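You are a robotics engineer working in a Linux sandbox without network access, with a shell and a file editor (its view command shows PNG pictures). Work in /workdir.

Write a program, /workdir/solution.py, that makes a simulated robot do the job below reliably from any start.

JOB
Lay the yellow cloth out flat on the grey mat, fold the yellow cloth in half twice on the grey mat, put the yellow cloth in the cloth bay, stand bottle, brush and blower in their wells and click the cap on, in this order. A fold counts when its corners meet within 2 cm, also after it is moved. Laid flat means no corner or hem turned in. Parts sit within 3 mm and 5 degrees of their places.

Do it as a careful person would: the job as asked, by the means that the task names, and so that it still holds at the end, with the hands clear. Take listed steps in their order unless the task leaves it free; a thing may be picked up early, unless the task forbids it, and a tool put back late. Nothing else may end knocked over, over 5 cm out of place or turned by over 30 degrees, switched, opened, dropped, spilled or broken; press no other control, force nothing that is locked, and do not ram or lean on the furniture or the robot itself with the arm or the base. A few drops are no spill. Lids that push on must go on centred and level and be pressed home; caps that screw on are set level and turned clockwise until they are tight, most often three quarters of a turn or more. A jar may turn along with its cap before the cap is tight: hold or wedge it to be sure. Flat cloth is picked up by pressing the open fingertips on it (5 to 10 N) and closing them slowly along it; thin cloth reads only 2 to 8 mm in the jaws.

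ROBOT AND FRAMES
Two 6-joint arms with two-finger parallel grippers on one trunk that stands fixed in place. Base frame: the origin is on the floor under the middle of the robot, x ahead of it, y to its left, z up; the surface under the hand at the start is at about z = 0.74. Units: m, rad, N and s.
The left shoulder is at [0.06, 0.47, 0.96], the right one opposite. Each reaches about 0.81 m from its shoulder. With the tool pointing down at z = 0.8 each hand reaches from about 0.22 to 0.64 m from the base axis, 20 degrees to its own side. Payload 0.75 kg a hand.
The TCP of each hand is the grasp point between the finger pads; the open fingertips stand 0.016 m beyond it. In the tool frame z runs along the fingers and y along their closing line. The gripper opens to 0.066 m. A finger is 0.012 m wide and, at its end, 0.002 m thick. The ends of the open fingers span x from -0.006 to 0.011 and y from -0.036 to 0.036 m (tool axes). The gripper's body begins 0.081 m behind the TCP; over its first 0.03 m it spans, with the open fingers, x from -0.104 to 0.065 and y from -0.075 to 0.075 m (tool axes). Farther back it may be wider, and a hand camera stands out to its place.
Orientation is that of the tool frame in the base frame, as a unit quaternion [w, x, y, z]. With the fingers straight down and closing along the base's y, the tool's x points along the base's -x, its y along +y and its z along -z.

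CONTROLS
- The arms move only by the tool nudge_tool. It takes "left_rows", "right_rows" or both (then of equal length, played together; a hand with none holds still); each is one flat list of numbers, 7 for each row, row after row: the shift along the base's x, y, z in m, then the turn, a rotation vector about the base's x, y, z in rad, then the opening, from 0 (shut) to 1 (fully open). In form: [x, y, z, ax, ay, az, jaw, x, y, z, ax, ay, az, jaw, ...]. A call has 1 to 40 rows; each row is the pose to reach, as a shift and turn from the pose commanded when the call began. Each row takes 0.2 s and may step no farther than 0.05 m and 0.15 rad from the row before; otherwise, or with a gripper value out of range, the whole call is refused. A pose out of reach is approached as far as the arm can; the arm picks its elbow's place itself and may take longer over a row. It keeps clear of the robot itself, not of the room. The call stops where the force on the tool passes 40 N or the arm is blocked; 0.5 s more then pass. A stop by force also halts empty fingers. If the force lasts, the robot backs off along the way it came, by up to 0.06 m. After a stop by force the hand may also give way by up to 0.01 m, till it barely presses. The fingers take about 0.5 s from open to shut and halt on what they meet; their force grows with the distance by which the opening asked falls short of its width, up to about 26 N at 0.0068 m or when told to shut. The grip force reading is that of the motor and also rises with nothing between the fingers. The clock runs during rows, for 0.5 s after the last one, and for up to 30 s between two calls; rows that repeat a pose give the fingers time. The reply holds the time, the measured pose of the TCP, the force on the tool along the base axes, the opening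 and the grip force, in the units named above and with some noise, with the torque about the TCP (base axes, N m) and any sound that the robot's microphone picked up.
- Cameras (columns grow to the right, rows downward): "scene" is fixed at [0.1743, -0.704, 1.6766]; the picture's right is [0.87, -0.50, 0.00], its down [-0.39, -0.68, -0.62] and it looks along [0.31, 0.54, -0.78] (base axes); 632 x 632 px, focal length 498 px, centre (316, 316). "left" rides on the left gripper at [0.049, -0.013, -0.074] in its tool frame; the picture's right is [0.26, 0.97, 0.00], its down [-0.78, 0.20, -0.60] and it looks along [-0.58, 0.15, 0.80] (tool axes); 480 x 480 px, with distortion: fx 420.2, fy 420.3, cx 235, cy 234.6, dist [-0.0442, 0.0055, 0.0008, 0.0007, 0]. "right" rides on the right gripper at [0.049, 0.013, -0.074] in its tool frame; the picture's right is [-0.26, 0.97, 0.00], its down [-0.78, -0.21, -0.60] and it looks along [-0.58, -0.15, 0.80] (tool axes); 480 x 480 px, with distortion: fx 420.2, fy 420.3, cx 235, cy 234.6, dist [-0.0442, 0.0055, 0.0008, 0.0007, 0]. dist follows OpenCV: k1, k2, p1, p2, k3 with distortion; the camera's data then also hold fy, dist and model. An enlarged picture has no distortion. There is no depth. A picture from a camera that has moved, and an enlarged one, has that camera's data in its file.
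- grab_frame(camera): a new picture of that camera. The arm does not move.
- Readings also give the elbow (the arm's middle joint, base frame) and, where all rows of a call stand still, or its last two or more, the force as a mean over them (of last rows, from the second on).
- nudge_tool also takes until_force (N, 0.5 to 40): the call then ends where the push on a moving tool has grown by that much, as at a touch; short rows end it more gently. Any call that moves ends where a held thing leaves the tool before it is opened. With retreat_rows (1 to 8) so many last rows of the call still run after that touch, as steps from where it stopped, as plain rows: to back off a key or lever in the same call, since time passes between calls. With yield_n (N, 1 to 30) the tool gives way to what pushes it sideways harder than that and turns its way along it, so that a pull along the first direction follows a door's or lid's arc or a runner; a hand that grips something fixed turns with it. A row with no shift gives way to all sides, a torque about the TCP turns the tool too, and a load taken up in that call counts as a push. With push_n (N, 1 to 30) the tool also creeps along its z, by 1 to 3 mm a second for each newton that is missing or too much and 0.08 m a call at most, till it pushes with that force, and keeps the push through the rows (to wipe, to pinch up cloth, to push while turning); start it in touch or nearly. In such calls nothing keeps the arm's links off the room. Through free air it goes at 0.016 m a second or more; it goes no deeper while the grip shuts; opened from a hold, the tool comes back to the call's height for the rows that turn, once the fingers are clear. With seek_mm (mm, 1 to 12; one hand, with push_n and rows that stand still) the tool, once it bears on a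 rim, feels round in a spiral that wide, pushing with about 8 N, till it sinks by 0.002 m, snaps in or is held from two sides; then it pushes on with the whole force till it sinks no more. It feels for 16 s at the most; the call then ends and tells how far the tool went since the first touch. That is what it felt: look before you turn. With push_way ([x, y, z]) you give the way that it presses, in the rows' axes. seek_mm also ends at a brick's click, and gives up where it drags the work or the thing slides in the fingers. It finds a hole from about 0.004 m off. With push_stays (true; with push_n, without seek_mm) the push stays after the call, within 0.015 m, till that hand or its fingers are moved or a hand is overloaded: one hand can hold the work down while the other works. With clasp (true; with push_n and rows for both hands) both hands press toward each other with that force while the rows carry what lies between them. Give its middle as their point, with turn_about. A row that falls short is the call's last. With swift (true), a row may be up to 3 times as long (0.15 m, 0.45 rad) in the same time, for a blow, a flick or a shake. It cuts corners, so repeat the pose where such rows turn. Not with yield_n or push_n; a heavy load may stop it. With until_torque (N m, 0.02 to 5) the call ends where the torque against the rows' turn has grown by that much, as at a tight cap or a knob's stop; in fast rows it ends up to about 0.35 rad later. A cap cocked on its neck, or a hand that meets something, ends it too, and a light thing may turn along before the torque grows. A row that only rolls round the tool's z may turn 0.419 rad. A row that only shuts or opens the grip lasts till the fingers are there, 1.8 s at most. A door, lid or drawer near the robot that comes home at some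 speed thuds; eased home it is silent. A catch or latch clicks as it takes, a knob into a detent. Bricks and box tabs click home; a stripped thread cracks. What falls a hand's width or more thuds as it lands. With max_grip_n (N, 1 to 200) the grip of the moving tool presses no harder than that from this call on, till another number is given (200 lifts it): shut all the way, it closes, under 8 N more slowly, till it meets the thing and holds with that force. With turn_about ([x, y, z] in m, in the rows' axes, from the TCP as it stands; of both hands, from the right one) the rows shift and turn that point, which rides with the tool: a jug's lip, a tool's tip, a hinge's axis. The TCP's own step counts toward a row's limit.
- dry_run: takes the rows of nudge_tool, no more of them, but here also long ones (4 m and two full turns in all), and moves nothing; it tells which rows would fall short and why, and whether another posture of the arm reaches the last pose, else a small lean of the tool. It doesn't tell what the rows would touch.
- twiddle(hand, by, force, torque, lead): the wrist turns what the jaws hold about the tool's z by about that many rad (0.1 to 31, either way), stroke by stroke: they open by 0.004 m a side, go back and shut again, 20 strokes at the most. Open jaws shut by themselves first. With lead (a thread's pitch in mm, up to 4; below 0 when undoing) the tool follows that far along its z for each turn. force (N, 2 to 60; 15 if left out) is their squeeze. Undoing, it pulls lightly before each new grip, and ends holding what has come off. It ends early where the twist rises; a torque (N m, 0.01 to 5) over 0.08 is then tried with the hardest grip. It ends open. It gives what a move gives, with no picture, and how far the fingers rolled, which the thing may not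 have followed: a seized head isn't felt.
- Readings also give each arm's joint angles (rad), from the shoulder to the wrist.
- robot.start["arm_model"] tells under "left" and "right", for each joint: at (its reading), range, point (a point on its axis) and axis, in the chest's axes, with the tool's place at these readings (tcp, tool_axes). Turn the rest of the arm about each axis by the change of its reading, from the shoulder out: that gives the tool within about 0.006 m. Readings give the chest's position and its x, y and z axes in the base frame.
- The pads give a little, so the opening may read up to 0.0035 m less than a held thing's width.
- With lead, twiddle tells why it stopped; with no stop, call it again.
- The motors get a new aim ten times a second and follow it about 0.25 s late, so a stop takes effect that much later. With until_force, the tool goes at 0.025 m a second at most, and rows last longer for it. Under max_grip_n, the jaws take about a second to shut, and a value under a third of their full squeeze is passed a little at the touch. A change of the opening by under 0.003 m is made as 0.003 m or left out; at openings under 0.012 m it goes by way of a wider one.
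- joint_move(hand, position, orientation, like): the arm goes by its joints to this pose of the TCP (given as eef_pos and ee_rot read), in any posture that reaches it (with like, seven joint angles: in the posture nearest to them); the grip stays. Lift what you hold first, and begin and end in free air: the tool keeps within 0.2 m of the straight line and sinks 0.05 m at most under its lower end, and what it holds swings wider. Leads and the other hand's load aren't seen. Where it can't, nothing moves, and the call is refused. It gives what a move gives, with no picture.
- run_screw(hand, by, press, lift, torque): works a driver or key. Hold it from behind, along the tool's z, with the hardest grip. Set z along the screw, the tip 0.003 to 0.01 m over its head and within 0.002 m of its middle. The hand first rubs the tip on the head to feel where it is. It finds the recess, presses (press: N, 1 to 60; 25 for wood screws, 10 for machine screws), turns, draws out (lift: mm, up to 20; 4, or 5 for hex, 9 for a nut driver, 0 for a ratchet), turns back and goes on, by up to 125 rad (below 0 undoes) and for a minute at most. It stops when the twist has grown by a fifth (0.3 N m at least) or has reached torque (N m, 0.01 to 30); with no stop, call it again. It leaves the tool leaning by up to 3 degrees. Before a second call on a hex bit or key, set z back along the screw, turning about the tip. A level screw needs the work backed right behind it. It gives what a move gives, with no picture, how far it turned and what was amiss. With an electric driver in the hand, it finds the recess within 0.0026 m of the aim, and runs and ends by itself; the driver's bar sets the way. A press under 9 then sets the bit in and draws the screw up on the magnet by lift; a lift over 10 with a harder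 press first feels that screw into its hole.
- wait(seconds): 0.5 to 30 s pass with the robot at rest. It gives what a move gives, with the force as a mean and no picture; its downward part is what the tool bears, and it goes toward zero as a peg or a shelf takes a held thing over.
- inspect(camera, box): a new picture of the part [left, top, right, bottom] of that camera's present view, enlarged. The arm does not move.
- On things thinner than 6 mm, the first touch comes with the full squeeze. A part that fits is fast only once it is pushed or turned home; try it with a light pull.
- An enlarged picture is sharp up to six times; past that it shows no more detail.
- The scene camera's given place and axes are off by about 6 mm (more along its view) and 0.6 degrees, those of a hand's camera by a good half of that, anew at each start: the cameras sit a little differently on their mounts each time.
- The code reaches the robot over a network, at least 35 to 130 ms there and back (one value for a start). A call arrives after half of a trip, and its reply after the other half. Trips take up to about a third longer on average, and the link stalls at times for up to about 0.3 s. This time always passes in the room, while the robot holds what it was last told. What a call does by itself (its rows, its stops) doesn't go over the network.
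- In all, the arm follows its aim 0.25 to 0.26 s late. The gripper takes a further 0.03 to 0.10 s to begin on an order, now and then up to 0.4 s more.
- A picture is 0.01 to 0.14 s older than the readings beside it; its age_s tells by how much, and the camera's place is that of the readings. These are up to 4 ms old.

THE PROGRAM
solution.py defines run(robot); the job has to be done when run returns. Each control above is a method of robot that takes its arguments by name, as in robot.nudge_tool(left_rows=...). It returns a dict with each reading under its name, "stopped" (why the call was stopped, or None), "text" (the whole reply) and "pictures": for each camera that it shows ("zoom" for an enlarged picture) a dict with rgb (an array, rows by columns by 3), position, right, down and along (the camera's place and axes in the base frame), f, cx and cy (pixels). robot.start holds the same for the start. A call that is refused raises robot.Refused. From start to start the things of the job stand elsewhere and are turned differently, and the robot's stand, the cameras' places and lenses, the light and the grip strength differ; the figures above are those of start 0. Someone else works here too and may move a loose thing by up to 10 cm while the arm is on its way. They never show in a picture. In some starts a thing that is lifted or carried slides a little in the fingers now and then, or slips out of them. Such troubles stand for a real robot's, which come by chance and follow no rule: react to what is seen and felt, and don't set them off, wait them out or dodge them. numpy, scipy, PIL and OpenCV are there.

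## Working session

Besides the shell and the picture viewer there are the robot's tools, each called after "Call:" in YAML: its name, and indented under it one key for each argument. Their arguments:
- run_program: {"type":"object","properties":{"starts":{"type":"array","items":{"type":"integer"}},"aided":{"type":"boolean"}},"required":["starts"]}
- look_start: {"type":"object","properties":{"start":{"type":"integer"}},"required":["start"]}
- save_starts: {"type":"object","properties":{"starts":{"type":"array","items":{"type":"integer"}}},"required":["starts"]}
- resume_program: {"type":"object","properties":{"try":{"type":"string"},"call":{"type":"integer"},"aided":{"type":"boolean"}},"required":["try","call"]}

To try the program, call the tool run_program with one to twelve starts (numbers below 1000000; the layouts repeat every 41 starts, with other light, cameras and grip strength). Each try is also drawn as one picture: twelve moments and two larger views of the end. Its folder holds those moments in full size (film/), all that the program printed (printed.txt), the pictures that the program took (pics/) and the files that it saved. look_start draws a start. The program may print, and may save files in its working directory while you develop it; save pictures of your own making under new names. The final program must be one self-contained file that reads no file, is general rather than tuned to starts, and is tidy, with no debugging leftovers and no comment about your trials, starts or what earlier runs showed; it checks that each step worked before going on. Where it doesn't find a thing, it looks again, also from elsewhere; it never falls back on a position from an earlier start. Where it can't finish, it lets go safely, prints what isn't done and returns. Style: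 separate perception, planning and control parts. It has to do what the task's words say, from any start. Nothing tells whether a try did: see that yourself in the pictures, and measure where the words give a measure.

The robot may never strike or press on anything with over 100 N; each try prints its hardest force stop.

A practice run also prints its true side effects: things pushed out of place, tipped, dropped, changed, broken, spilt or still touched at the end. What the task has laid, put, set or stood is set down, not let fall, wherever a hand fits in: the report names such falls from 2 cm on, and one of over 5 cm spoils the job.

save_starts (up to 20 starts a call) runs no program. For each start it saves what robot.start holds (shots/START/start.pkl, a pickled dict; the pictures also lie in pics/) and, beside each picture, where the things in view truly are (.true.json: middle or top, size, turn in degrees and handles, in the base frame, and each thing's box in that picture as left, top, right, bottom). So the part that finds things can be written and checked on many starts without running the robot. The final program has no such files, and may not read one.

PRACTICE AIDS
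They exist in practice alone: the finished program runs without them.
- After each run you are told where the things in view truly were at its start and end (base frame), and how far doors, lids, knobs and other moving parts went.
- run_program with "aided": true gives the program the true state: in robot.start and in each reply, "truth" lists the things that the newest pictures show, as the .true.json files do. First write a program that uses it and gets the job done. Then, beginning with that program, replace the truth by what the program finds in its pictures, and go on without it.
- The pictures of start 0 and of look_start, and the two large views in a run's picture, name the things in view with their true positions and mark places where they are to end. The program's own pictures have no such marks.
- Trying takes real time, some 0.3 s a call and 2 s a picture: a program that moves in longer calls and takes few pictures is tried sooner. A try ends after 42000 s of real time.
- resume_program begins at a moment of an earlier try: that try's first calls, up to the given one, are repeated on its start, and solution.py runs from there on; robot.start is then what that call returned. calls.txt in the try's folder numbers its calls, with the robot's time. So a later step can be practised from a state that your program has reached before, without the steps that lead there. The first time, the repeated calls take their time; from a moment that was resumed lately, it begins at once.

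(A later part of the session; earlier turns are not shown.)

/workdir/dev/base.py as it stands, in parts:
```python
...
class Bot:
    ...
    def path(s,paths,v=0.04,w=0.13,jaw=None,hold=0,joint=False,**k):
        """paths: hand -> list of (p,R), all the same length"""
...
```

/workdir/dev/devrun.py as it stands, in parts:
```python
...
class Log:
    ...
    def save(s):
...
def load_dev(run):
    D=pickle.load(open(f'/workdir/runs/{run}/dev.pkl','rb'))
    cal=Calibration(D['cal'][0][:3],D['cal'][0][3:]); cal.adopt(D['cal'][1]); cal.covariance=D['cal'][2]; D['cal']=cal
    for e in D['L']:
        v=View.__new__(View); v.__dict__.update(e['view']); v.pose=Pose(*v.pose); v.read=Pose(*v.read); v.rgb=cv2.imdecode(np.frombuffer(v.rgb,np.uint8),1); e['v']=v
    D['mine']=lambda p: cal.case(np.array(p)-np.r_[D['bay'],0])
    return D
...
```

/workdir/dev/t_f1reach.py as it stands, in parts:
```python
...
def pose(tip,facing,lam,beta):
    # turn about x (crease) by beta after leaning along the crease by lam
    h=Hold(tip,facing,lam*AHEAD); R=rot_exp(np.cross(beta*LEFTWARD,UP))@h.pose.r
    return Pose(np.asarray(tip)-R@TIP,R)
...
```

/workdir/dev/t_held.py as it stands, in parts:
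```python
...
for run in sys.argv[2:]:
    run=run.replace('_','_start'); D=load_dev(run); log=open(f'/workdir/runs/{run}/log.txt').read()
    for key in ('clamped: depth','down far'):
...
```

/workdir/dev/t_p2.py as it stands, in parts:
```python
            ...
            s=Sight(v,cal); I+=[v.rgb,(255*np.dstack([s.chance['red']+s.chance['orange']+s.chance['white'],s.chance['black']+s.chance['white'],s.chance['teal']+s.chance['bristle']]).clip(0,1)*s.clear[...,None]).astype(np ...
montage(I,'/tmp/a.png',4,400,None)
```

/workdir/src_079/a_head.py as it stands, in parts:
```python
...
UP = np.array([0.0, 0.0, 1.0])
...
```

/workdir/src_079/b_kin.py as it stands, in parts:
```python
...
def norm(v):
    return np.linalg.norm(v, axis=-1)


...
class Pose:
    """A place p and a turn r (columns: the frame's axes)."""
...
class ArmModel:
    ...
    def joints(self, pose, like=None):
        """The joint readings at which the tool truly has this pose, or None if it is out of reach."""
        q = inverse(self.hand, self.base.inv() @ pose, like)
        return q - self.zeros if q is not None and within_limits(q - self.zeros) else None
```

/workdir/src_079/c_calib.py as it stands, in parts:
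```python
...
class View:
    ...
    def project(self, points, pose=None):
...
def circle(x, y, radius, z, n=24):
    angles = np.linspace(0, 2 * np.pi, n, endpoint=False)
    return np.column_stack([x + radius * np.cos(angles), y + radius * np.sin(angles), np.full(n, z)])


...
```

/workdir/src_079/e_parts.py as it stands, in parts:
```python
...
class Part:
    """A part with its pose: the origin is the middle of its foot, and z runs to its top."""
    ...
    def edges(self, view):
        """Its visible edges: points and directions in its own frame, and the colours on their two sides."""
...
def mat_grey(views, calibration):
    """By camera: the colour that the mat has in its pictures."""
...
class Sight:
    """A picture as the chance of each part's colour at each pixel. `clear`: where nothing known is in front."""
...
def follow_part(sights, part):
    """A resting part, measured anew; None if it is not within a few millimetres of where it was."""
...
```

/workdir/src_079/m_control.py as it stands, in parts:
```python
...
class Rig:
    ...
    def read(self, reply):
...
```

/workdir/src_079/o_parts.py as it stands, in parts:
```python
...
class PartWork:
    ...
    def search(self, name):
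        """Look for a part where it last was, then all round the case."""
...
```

```bash
cd /workdir; python - <<'E'
import glob,re,collections,os
C=collections.defaultdict(collections.Counter); rows=[]
for f in sorted(glob.glob('runs/0[4-7]*/log.txt')):
    L=open(f).read().split('\n'); name=None
    for l in L:
        m=re.search(r'picked (\w+)',l)
        if m: name=m[1]; hs=[]
        elif 'in hand' in l and name:
            m=re.search(r'\) (\[.*?\]) err (\[.*?\]) tilt (\S+)',l); hs.append(m and (m[1],m[2],m[3]))
        elif re.search(r'sits (\w+) (\w+)',l) and name:
            m=re.search(r'sits (\w+) (\w+)',l); C[name][(len(hs)-1)//2,m[2]]+=1
            if len(hs)>3: rows.append((f[5:-8],name,m[2],hs))
            name=None
        elif 'raised' in l and name and 'sink' in l: C[name]['fail']+=1; rows.append((f[5:-8],name,'raised',hs)); name=None
for n in C: print(n,dict(C[n]))
for r in rows[-14:]: print(r[0],r[1],r[2],' | '.join(h[1]+' t'+h[2] for h in r[3][1:] if h)[:250])
E
```

```text
bottle {(0, 'True'): 18, (1, 'False'): 2, (1, 'True'): 48, (2, 'True'): 4, 'fail': 3, (0, 'False'): 4}
brush {(0, 'True'): 22, (0, 'False'): 1, (2, 'True'): 4, (3, 'True'): 1, (1, 'True'): 43, 'fail': 2}
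blower {(0, 'True'): 11, (1, 'True'): 37, 'fail': 1, (2, 'True'): 2, (4, 'False'): 1}
cap {(0, 'True'): 9, (1, 'True'): 12, 'fail': 2, (2, 'True'): 7, (4, 'True'): 1, (3, 'True'): 1}
062_start91 brush True [0.0, -0.1, -0.8] t1 | [-0.2, -0.1, -0.7] t1 | [-0.1, 0.9, -0.4] t1
062_start91 blower True [-0.1, 2.7, -0.3] t4 | [-0.6, 3.0, 10.3] t2 | [1.2, -0.8, -4.7] t3 | [0.7, -0.8, -3.8] t1
066_start111 brush True [-0.6, -0.3, -1.3] t1 | [-2.3, 2.3, 5.8] t10 | [-2.3, 2.1, 5.8] t9 | [-2.2, 1.7, 5.3] t8
066_start130 blower True [1.0, 1.1, -1.4] t1 | [-5.7, -8.0, -0.9] t30 | [-6.5, -8.0, -1.6] t33 | [-12.7, -13.0, 1.1] t50
066_start132 bottle True [-0.4, 0.1, -0.4] t0 | [0.6, 0.2, -1.3] t1 | [-1.4, -0.3, -3.3] t8
066_start133 brush True [-0.4, -0.4, -0.1] t1 | [0.4, 1.2, -0.1] t3 | [0.7, 1.1, -2.1] t3 | [1.6, 0.9, -4.4] t5
073_start184 cap True [0.5, -0.3, -0.4] t0 | [0.8, -0.2, -0.8] t1 | [-0.0, -0.0, -0.9] t5 | [0.5, -0.3, 0.0] t3 | [0.6, 0.4, -0.0] t3 | [-0.1, 0.1, -0.1] t2 | [0.1, -0.5, -0.0] t4 | [1.1, -0.7, -1.5] t11
078_start214 cap True [0.7, 0.1, -1.4] t1 | [0.8, -0.0, -1.4] t3 | [0.9, 0.0, -0.9] t4 | [0.2, -0.3, 0.0] t2
078_start219 cap True [0.2, -0.9, -0.1] t1 | [0.2, -0.8, -1.4] t1 | [-0.3, -0.7, -1.2] t1 | [-0.1, -0.6, -1.0] t1
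079_start217 cap True [0.8, -0.2, -1.5] t0 | [0.9, -0.2, -1.6] t1 | [0.1, -0.7, -0.8] t2 | [0.2, -0.7, -1.1] t1
079_start226 cap True [0.3, -0.1, -1.0] t1 | [0.6, -0.3, -1.3] t1 | [0.0, -0.0, -0.3] t3 | [-0.9, 0.4, -2.7] t16
079_start242 cap True [0.5, -0.3, 0.2] t0 | [0.2, -0.3, -0.6] t1 | [0.3, -0.3, -0.8] t1 | [0.7, -1.1, -0.8] t3 | [1.0, -0.8, -0.7] t1 | [1.2, -0.6, -1.1] t1
079_start246 cap True [0.7, -0.5, -1.5] t1 | [0.1, -0.3, -2.2] t1 | [0.2, -0.1, -1.5] t2 | [0.5, -0.7, -1.8] t0
079_start259 blower False [0.6, -3.3, -5.0] t1 | [-0.1, 0.2, -5.6] t11 | [-0.4, 0.5, -0.6] t11 | [-2.0, 2.2, -2.5] t17 | [-2.1, 1.5, -2.1] t18 | [-2.2, 3.9, -4.5] t22 | [-2.3, 2.7, -6.6] t19 | [-19.6, 17.9, 1.8] t55
```

```bash
cd /workdir; python - <<'E'
import glob,re,collections,ast,numpy as np
R=collections.defaultdict(list)
for f in sorted(glob.glob('runs/06[2-9]*/log.txt')+glob.glob('runs/07*/log.txt')):
    L=open(f).read().split('\n'); g=None
    for l in L:
        m=re.search(r'\) (\[.*?\]) err (\[.*?\]) tilt (\S+)',l)
        if 'gripped' in l and m: g=(ast.literal_eval(m[1]),ast.literal_eval(m[2])); k=0
        elif 'picked' in l: name=re.search(r'picked (\w+) pitch (\S+)',l).groups()
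        elif 'in hand' in l and m and g:
            k+=1
            if k==2: R[name[0]].append((f[5:-8],name[1],ast.literal_eval(m[1]),g[0],ast.literal_eval(m[2]),g[1]))
for n,rs in R.items():
    e=np.array([r[4] for r in rs]); print(n,len(rs),'horiz',np.percentile(np.hypot(e[:,0],e[:,1]),[50,80,95]).round(1),'z',np.percentile(abs(e[:,2]),[50,80,95]).round(1))
    for r in rs:
        s=np.array(r[2])-r[3]
        if np.linalg.norm(s)>2.5 or np.linalg.norm(r[4])>2.5: print('   ',r[0],r[1],'moved',s.round(1).tolist(),'err',r[4],'grip err',r[5])
E
```

```text
bottle 83 horiz [0.7 1.1 2.1] z [0.4 1.  3.5]
    062_start83 0.95 moved [0.2, 0.1, -0.1] err [0.8, 2.1, 1.9] grip err [0.7, -0.1, -1.5]
    062_start84 0.0 moved [-0.3, -0.3, 9.0] err [0.3, -0.0, -5.5] grip err [0.0, 0.4, 0.1]
    067_start142 0.0 moved [-2.4, -0.3, 21.8] err [-0.1, 0.0, -6.9] grip err [-0.3, -0.2, 0.3]
    067_start148 0.0 moved [-1.2, 0.2, 7.9] err [1.0, 0.5, -3.0] grip err [-0.1, -0.3, 0.3]
    067_start148 0.0 moved [-0.1, -1.2, 0.0] err [2.4, -0.1, -1.1] grip err [1.7, -0.4, -2.0]
    067_start160 0.0 moved [-0.5, -0.4, 7.6] err [0.1, -0.9, -4.1] grip err [-0.6, -0.4, 0.4]
    078_start208 0.0 moved [0.5, 1.0, 35.6] err [1.1, -0.5, -5.7] grip err [1.2, 0.0, 0.6]
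    079_start226 0.0 moved [-0.4, -0.5, 3.7] err [1.0, -0.2, -3.6] grip err [1.4, 0.2, 0.3]
    079_start246 0.95 moved [0.2, -0.2, -1.1] err [0.8, 2.2, -1.0] grip err [1.5, 0.4, -0.5]
    079_start284 0.0 moved [-0.1, -1.0, 0.8] err [-2.2, 1.5, -0.9] grip err [-0.4, 0.4, 0.5]
brush 44 horiz [0.6 0.8 1.3] z [0.7 1.2 1.4]
    079_start274 0.0 moved [-0.2, 0.2, 11.2] err [0.1, -0.3, -0.5] grip err [0.6, 0.1, -0.7]
    079_start284 0.0 moved [-1.4, 0.7, 24.0] err [-0.4, -2.5, -0.1] grip err [-0.2, -1.6, -0.6]
blower 37 horiz [1.4 2.3 3.2] z [2.6 5.  5.8]
    062_start102 0.0 moved [0.1, -0.8, 5.6] err [1.3, -0.9, -5.0] grip err [0.5, 0.5, -0.2]
    062_start111 0.0 moved [-1.9, 0.5, 4.4] err [0.7, -1.2, -5.2] grip err [-0.1, -1.4, -0.3]
    062_start119 0.0 moved [-1.4, 0.6, 1.5] err [0.7, 1.8, -2.2] grip err [0.0, 1.2, -0.4]
    062_start84 0.0 moved [-1.5, -0.1, 4.7] err [1.6, -1.8, -4.2] grip err [1.3, -0.6, -0.3]
    062_start91 0.0 moved [0.0, 0.0, 0.0] err [-0.1, 2.7, -0.3] grip err [-0.0, 2.9, -0.3]
    066_start102 0.0 moved [-0.6, -0.6, 7.8] err [0.8, -1.1, -8.1] grip err [0.5, 0.7, -0.2]
    066_start133 0.0 moved [-1.4, -0.9, 1.0] err [0.9, -0.6, 2.7] grip err [0.4, 0.0, -0.3]
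    066_start84 0.0 moved [-0.8, 0.0, 4.4] err [1.1, -1.7, -4.5] grip err [0.2, -0.2, -0.4]
    067_start125 0.0 moved [-1.4, 0.7, 3.6] err [0.3, -1.4, -4.2] grip err [1.2, -0.3, -0.1]
    067_start127 0.0 moved [-1.7, -0.3, 4.5] err [0.9, -2.1, -4.7] grip err [1.6, -0.7, -0.1]
    067_start142 0.0 moved [-1.1, -0.3, 5.0] err [1.2, -2.1, -5.2] grip err [2.2, -1.0, -0.3]
    067_start147 0.0 moved [0.3, 0.1, 4.5] err [1.4, -2.8, -5.0] grip err [2.0, -1.9, -0.0]
    073_start171 0.0 moved [-1.3, -0.6, 5.0] err [0.2, -0.7, -0.9] grip err [0.5, 0.5, -0.2]
    073_start184 0.0 moved [-1.0, 0.6, 3.9] err [1.3, -1.6, -3.6] grip err [1.5, -1.2, -0.1]
    078_start214 0.0 moved [-1.2, 0.8, 4.2] err [1.0, -2.3, -4.5] grip err [2.2, -1.8, -0.4]
    078_start215 0.0 moved [-2.6, -0.3, -0.4] err [-0.3, 1.2, 0.2] grip err [0.6, 2.0, -0.1]
    078_start219 0.0 moved [-2.6, 0.3, 6.6] err [-0.1, -0.9, -5.0] grip err [-0.3, 0.2, -0.3]
    078_start231 0.8 moved [0.0, 0.0, 0.0] err [20.1, -20.1, 8.9] grip err [0.4, 0.3, -0.8]
    078_start231 0.8 moved [-0.3, -0.8, 1.4] err [-1.0, -0.8, -2.6] grip err [0.9, -1.5, -1.2]
    078_start231 0.0 moved [-0.3, -0.1, 6.2] err [1.1, -1.5, -2.6] grip err [1.3, -1.8, -0.5]
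    078_start242 0.0 moved [-1.6, 0.8, 1.9] err [-0.1, -1.2, -1.5] grip err [0.6, -0.3, -0.3]
    079_start217 0.0 moved [-1.6, 0.8, 2.8] err [0.3, -0.8, -3.9] grip err [-0.2, 0.2, -0.3]
    079_start259 0.0 moved [-1.3, -1.1, 5.6] err [0.6, -3.3, -5.0] grip err [2.3, -1.8, -0.3]
    079_start274 0.0 moved [-0.8, -0.5, 5.2] err [0.2, -1.8, -5.1] grip err [2.0, -1.0, -0.2]
    079_start284 0.0 moved [-2.2, 0.0, 2.0] err [-0.4, 1.8, -1.7] grip err [-0.6, 0.9, -1.0]
cap 28 horiz [0.7 1.1 1.6] z [0.6 1.2 1.9]
    078_start208 0.0 moved [1.2, -1.1, 3.5] err [0.2, -0.7, -2.0] grip err [1.0, -0.4, -0.4]
    079_start217 0.0 moved [-0.1, -1.0, 3.9] err [0.8, -0.2, -1.5] grip err [-0.3, 0.1, -1.0]
    079_start284 0.0 moved [-0.1, -0.1, 1.2] err [-1.2, -0.3, -2.3] grip err [-0.8, 0.3, -0.6]
```

```bash
cd /workdir; ls dev | tr '\n' ' '; sed -n 1,70p dev/devrun.py | cut -c1-260; ls runs/079_start259/pics | sed -n '300,306p'
```

```text
__pycache__ base.py baypics.py cal_16.pkl cal_2.pkl cal_20.pkl cal_24.pkl cal_3.pkl cal_38.pkl cal_7.pkl cal_9.pkl corners.py corners2.py devrun.py dogear.py dogear2.py down.pkl ears.py edges.py exp.py f1mid.py f1num.py f1pics.py f1pin.py f1reg.py f1stage.py f1tab.py f2pics.py f2stage.py f2tab.py first.py first2.py fits.pkl hangnum.py hangs.py heap3.py heap4.py heap5.py heap6.py heaps.py heaps2.py job029.py jobs.py jobs_old.py late.py late2.py lays.py lib.py m1.png m2.png mock.py montage.py onmat.py pdata.py pics.py runner.py seq.py sheet.py shots.py show.py story.py stow.py sttab.py sub.py summ.py swing.py t_c.py t_cal.py t_cap.py t_cloth.py t_down.py t_down2.py t_down3.py t_down4.py t_ears2.py t_ears3.py t_f1.py t_f1plan.py t_f1reach.py t_f2.py t_find.py t_fing.py t_first.py t_fit.py t_fix.py t_flip.py t_flip2.py t_geo.py t_hand.py t_hand2.py t_hand3.py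 t_held.py t_kin.py t_kin2.py t_kin3.py t_lay.py t_ov.py t_p2.py t_pair.py t_parts.py t_pplan.py t_reach.py t_rel.py t_sag.py t_servo.py t_sits.py t_skew.py t_sq.py t_st.py t_swing.py t_swing2.py t_tidy.py t_tidy2.py tops.py vis.py vv.py way.py """logging harness around src"""
import sys,time,traceback; sys.path.insert(0,'/workdir/dev')
from exp import *
import lib
class Log:
    def __init__(s,robot):
        s.robot=robot; s.truth={}; s.L=[]; s.t0=time.time(); s.f=open('log.txt','w'); s.g=open('trace.txt','w'); s.clock=0; s.n=0; s.stage='start'; s.rig=None; s.events=[]; s.calls=[dict(k={},r={a:b for a,b in robot.start.items() if a.startswith(('left','right
        s.note(robot.start)
        for n in ('nudge_tool','wait','grab_frame','inspect','joint_move')[:4+hasattr(robot,'joint_move')]:
            def wrapf(f):
                def g(**k):
                    r=f(**k); s.n+=1; s.note(r); s.trace(k,r); return r
                return g
            setattr(robot,n,wrapf(getattr(robot,n)))
        look=Rig.look
        def look2(rig,cam,box=None):
            v=look(rig,cam,box); s.L.append(dict(v=v,stage=s.stage,n=s.n,clock=s.clock,truth=dict(s.truth))); return v
        Rig.look=look2
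    def note(s,r):
        s.clock=r.get('clock',s.clock)
        for t in r.get('truth') or []: s.truth[t['name']]=t
        if r.get('stopped'): s.p('STOP',r['stopped'])
        for k in r:
            if 'sound' in k or 'hear' in k: s.p('SOUND',k,r[k])
        if any(x in r.get('text','') for x in ('click','thud','sound','heard')): s.p('TEXT',[l for l in r['text'].split('\n') if any(x in l for x in ('click','thud','sound','heard'))],[k for k in r if not k.startswith(('left','right'))])
    def trace(s,k,r):
        if 'left_wrist_force' in r: s.calls.append(dict(n=s.n,k=k,r={a:b for a,b in r.items() if a.startswith(('left','right','clock','stopped'))}))
        if 'left_wrist_force' in r: print(s.n,'%.1f'%s.clock,{a:(len(b)//7 if a.endswith('rows') else b) for a,b in k.items()},*[(h[0],r3(r[h+'_eef_pos']),[round(x) for x in r[h+'_wrist_force']],r[h+'_opening']) for h in HANDS],r.get('stopped') or '',file=s.g,
    def p(s,*a): print('[%d %.0f]'%(s.n,s.clock),' '.join(map(str,a)).replace('np.float64','').replace('np.True_','True').replace('np.False_','False'),file=s.f,flush=True)
    def P(s,*a): s.p(*a); print('[%.0f]'%s.clock,*a)
    def mine(s,p): return s.rig.calibration.case(np.array(p)-np.r_[s.bay,0])
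    def cloth(s):
        t=s.truth['yellow cloth']; return s.mine(t['own_corners']),t['lies_open']
    def wrap(s,cls,name,after=None,before=None):
        f=getattr(cls,name)
        def g(self,*a,**k):
            if before: before(self,*a,**k)
            try: r=f(self,*a,**k)
            except Exception as e: s.p(name,'raised',repr(e)); raise
            if after: after(self,r,*a,**k)
            return r
        setattr(cls,name,g)
    def zoom(s,c,r=.3):
        v=s.scene; px=v.project(c); h=min(r*v.focal[0]/norm(c-v.pose.p),315); px=np.clip(px,h,631-h)
        return s.rig.look('scene',[px[0]-h,px[1]-h,px[0]+h,px[1]+h])
    def save(s):
        out=[]
        for e in s.L:
            d=e['v'].__dict__.copy(); d['pose']=(d['pose'].p,d['pose'].r); d['read']=(d['read'].p,d['read'].r); d['rgb']=cv2.imencode('.jpg',d['rgb'],[cv2.IMWRITE_JPEG_QUALITY,95,cv2.IMWRITE_JPEG_SAMPLING_FACTOR,cv2.IMWRITE_JPEG_SAMPLING_FACTOR_444])[1].tobyte
            out.append({**{k:v for k,v in e.items() if k!='v'},'view':d})
        pickle.dump(s.calls,open('calls.pkl','wb'))
        if s.rig is None or s.rig.room is None: return
        cal=s.rig.calibration; lf=s.rig.room.leaflet
        pickle.dump(dict(L=out,cal=(cal.rough,cal.errors,cal.covariance),bay=getattr(s,'bay',None),events=s.events,leaflet=(lf.p,lf.r)),open('dev.pkl','wb'))
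        print('real',round(time.time()-s.t0))
def load_dev(run):
    D=pickle.load(open(f'/workdir/runs/{run}/dev.pkl','rb'))
    cal=Calibration(D['cal'][0][:3],D['cal'][0][3:]); cal.adopt(D['cal'][1]); cal.covariance=D['cal'][2]; D['cal']=cal
    for e in D['L']:
        v=View.__new__(View); v.__dict__.update(e['view']); v.pose=Pose(*v.pose); v.read=Pose(*v.read); v.rgb=cv2.imdecode(np.frombuffer(v.rgb,np.uint8),1); e['v']=v
    D['mine']=lambda p: cal.case(np.array(p)-np.r_[D['bay'],0])
    return D
def dev_start(d,rig,parts=True):
    d.rig=rig; d.bay=np.array(d.truth['cloth bay']['top'][:2]); d.views=views=survey(rig); cal=rig.calibration
    d.scene=[v for v in views if v.camera=='scene'][0]; lf=rig.room.leaflet
    d.p('doubt',[round(cal.doubt(h,cal.mat([0,.1*-SIDE[h],.78]))*1000,1) for h in HANDS],len(views),len(cal.sightings),'leaflet',r3(cal.mat.inv()(lf.p)),round(np.degrees(bearing(lf.r[:,0]))))
    if parts: true_parts(d)
def true_shape(C):
    """side lengths, skew in degrees, heights"""
    K=C[np.argsort([bearing(c-C.mean(0)) for c in C])]; D=norm((K[:2]-K[2:])[:,:2])
```

```bash
cd /workdir; cat dev/t_held.py | cut -c1-300; cat > dev/t_blow.py <<'E'
import sys,re,ast; sys.path.insert(0,'/workdir/dev')
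from devrun import *
tiles=[]
for run in ('079_start259','079_start274','078_start219','079_start284'):
    D=load_dev(run); cal=D['cal']; L=open(f'/workdir/runs/{run}/log.txt').read().split('\n')
    i=[k for k,l in enumerate(L) if 'picked blower pitch 0.0' in l][-1]
    cal.grey=mat_grey([e['v'] for e in D['L'][:8]],cal)
    for l in (L[i-1],L[i+2]):
        n=int(l[1:].split()[0]); e=[e for e in D['L'] if e['n']==n][0]; v=e['v']
        t=[t for k,t in e['truth'].items() if 'blower' in k and 'well' not in k][0]
        c=D['mine'](t['centre']); part=Part('blower',Pose(c-.05*UP,np.eye(3)))
        s=Sight(v,cal); img=v.rgb.copy()
        P,T,C=part.edges(v)
        for p in v.project(part.pose(P)): cv2.circle(img,tuple(np.round(p).astype(int)),1,(0,255,0),-1)
        ch=np.repeat((s.chance['orange']*255).astype(np.uint8)[...,None],3,2)
        tiles.append(np.vstack([img[:400,40:440],ch[:400,40:440]]))
Image.fromarray(np.hstack(tiles)).resize((1920,480)).save('/tmp/a.png'); Image.fromarray(np.hstack(tiles[:4])).save('/tmp/a.png')
E
python dev/t_blow.py
```

```text
import sys,re; sys.path.insert(0,'/workdir/dev')
from devrun import *
ims=[]
for run in sys.argv[2:]:
    run=run.replace('_','_start'); D=load_dev(run); log=open(f'/workdir/runs/{run}/log.txt').read()
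    for key in ('clamped: depth','down far'):
        n=int(re.search(r'\[(\d+) \d+\] '+key,log)[1]); e=[e for e in D['L'] if e['n']<=n and e['v'].camera=='left'][-1]; v=e['v']; im=v.rgb.copy()
        for k,c in enumerate(D['mine'](e['truth']['yellow cloth']['own_corners'])):
            p=v.project(c)
            if np.abs(p).max()<2000: cv2.circle(im,tuple(int(x) for x in p),5,(255,0,0),1)
        cv2.putText(im,run[-3:]+key[:5],(5,20),0,.7,(255,255,255),2); ims.append(cv2.resize(im,(380,380),interpolation=cv2.INTER_AREA))
while len(ims)%4: ims.append(ims[0]*0)
cv2.imwrite(sys.argv[1],np.vstack([np.hstack(ims[i:i+4]) for i in range(0,len(ims),4)])[...,::-1])
```

View /tmp/a.png

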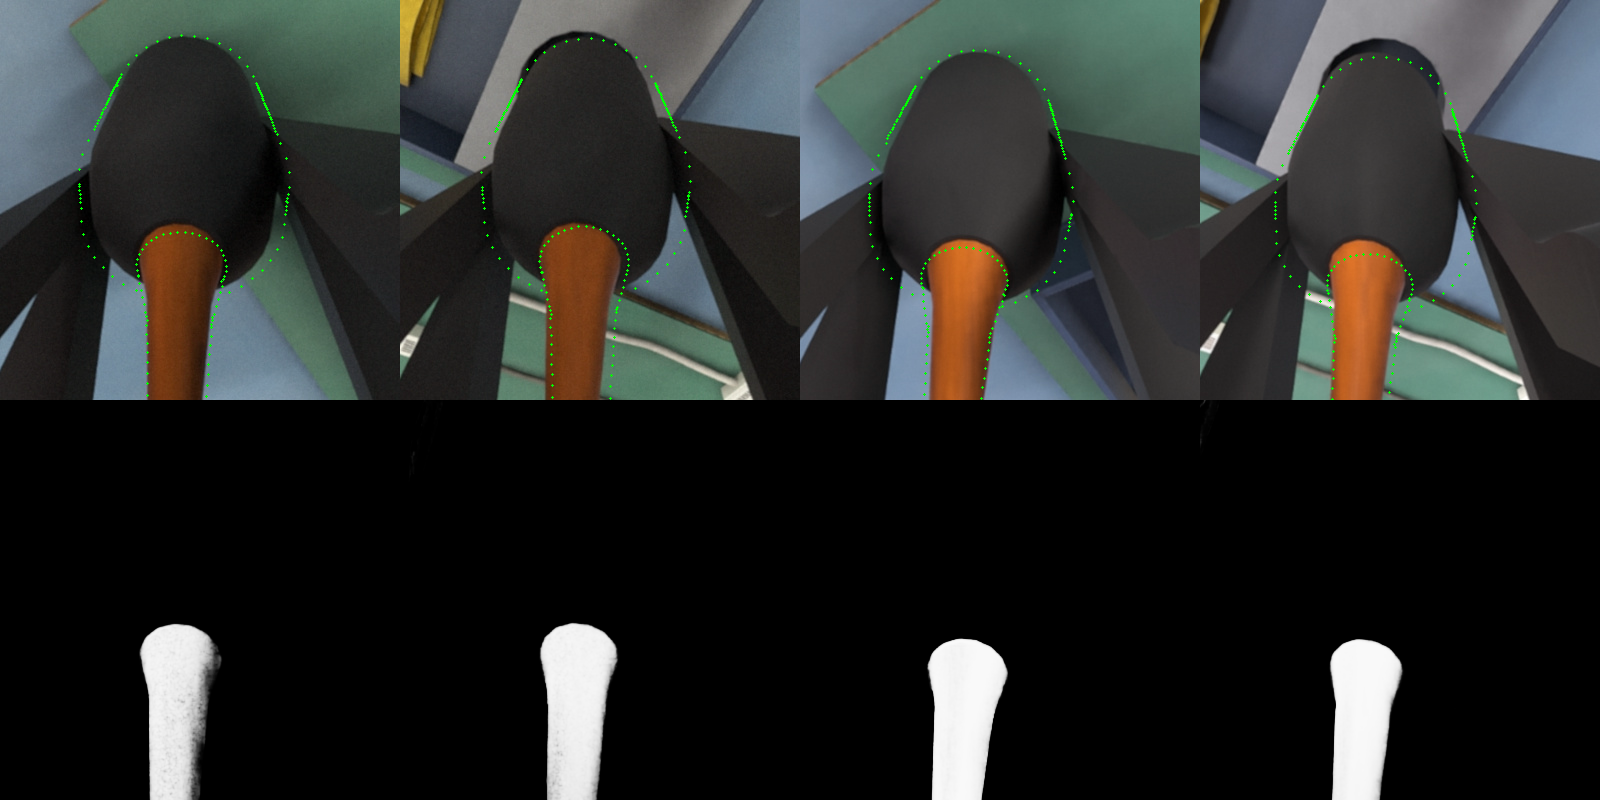

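```bash
cd /workdir; cat > dev/t_blow2.py <<'E'
import sys,re,ast; sys.path.insert(0,'/workdir/dev')
from devrun import *
for f in sorted(glob.glob('/workdir/runs/07[3-9]*/log.txt')+glob.glob('/workdir/runs/067*/log.txt')):
    L=open(f).read().split('\n'); I=[k for k,l in enumerate(L) if 'picked blower pitch 0.0' in l]
    if not I: continue
    i=I[-1]; run=f.split('/')[-2]
    if i+2>=len(L) or 'in hand' not in L[i+2]: continue
    D=load_dev(run); cal=D['cal']; cal.grey=mat_grey([e['v'] for e in D['L'][:8]],cal); calls=pickle.load(open(f'/workdir/runs/{run}/calls.pkl','rb'))
    def at(l):
        n=int(l[1:].split()[0]); k=[k for k,e in enumerate(D['L']) if e['n']==n][0]; e=D['L'][k]
        t=[t for a,t in e['truth'].items() if 'blower' in a and 'well' not in a][0]
        r=[c for c in calls if c.get('n',0)<=n][-1]['r']; return k,D['mine'](t['centre']),cal.arm['right'].tool(e['v'].joints['right'] if isinstance(e['v'].joints,dict) else e['v'].joints)
    k,c,tool=at(L[i-1]); e=D['L'][k-1]; t=[t for a,t in e['truth'].items() if 'blower' in a and 'well' not in a][0]; c0=D['mine'](t['centre'])
    p=follow_part([Sight(e['v'],cal)],Part('blower',Pose(c0-.05*UP+[.0005,-.0005,0],np.eye(3))))
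    pre=tool.inv()(p.middle); pre[1]=0; _,c2,tool2=at(L[i+2]); err=tool2(pre)-c2
    print(run,'pre-grip err',(err*1e3).round(1),'in tool',(tool2.r.T@err*1e3).round(1),'was',re.search(r'err (\[.*?\])',L[i+2])[1])
E
python dev/t_blow2.py; grep -n "WELLS\|^CASE_TOP\|BAY_FLOOR" src/a_head.py
```

```text
24:BAY_FLOOR = 0.752
25:CASE_TOP = 0.776
36:WELLS = {"bottle": (0.128, 0.062, 0.0168), "brush": (0.128, 0.004, 0.0103), "blower": (0.128, -0.058, 0.0208)}Traceback (most recent call last):
  File "/workdir/dev/t_blow2.py", line 8, in <module>
    D=load_dev(run); cal=D['cal']; cal.grey=mat_grey([e['v'] for e in D['L'][:8]],cal); calls=pickle.load(open(f'/workdir/runs/{run}/calls.pkl','rb'))
  File "/workdir/dev/devrun.py", line 57, in load_dev
    D=pickle.load(open(f'/workdir/runs/{run}/dev.pkl','rb'))
                  ~~~~^^^^^^^^^^^^^^^^^^^^^^^^^^^^^^^^^^^^^
FileNotFoundError: [Errno 2] No such file or directory: '/workdir/runs/067_start125/dev.pkl'
```

```bash
cd /workdir; sed -i "s/    if i+2>=len(L) or 'in hand' not in L\[i+2\]: continue/    if i+2>=len(L) or 'in hand' not in L[i+2] or not os.path.exists(f[:-7]+'dev.pkl'): continue/" dev/t_blow2.py; python dev/t_blow2.py; df -h /workdir | tail -1
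```

```text
078_start208 pre-grip err [-0.9 -0.6  0.7] in tool [ 0.3 -1.1 -0.7] was [0.6, -0.1, -0.6]
078_start214 pre-grip err [-0.6 -0.7  0. ] in tool [-0.  -0.9 -0. ] was [1.0, -2.3, -4.5]
078_start215 pre-grip err [ 0.4  2.4 -0.1] in tool [1.4 2.  0.1] was [-0.3, 1.2, 0.2]
078_start219 pre-grip err [-0.1  0.3  1.8] in tool [ 0.4  0.2 -1.8] was [-0.1, -0.9, -5.0]
078_start231 pre-grip err [-0.6 -0.8  3.8] in tool [-0.1 -1.  -3.8] was [1.1, -1.5, -2.6]
078_start242 pre-grip err [-0.7 -0.   0.6] in tool [ 0.5 -0.5 -0.6] was [-0.1, -1.2, -1.5]
079_start217 pre-grip err [ 0.3  0.9 -0.9] in tool [0.4 0.8 1. ] was [0.3, -0.8, -3.9]
079_start226 pre-grip err [-0.3 -0.2 -0. ] in tool [ 0.1 -0.3  0. ] was [1.0, 0.3, -1.3]
079_start242 pre-grip err [ 0.1 -0.3  0.8] in tool [-0.3 -0.1 -0.8] was [1.0, -0.8, -1.1]
079_start246 pre-grip err [-0.   1.8  0.1] in tool [ 1.3  1.2 -0.1] was [0.5, 1.1, -1.0]
079_start259 pre-grip err [-0.7 -1.4  0.8] in tool [-0.4 -1.5 -0.8] was [0.6, -3.3, -5.0]
079_start274 pre-grip err [-0.2  0.5  0.3] in tool [ 0.4  0.2 -0.3] was [0.2, -1.8, -5.1]
079_start284 pre-grip err [-1.   2.   0.4] in tool [ 2.1  0.7 -0.3] was [-0.4, 1.8, -1.7]
/dev/vda        252G  6.8G   75G   9% /
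```

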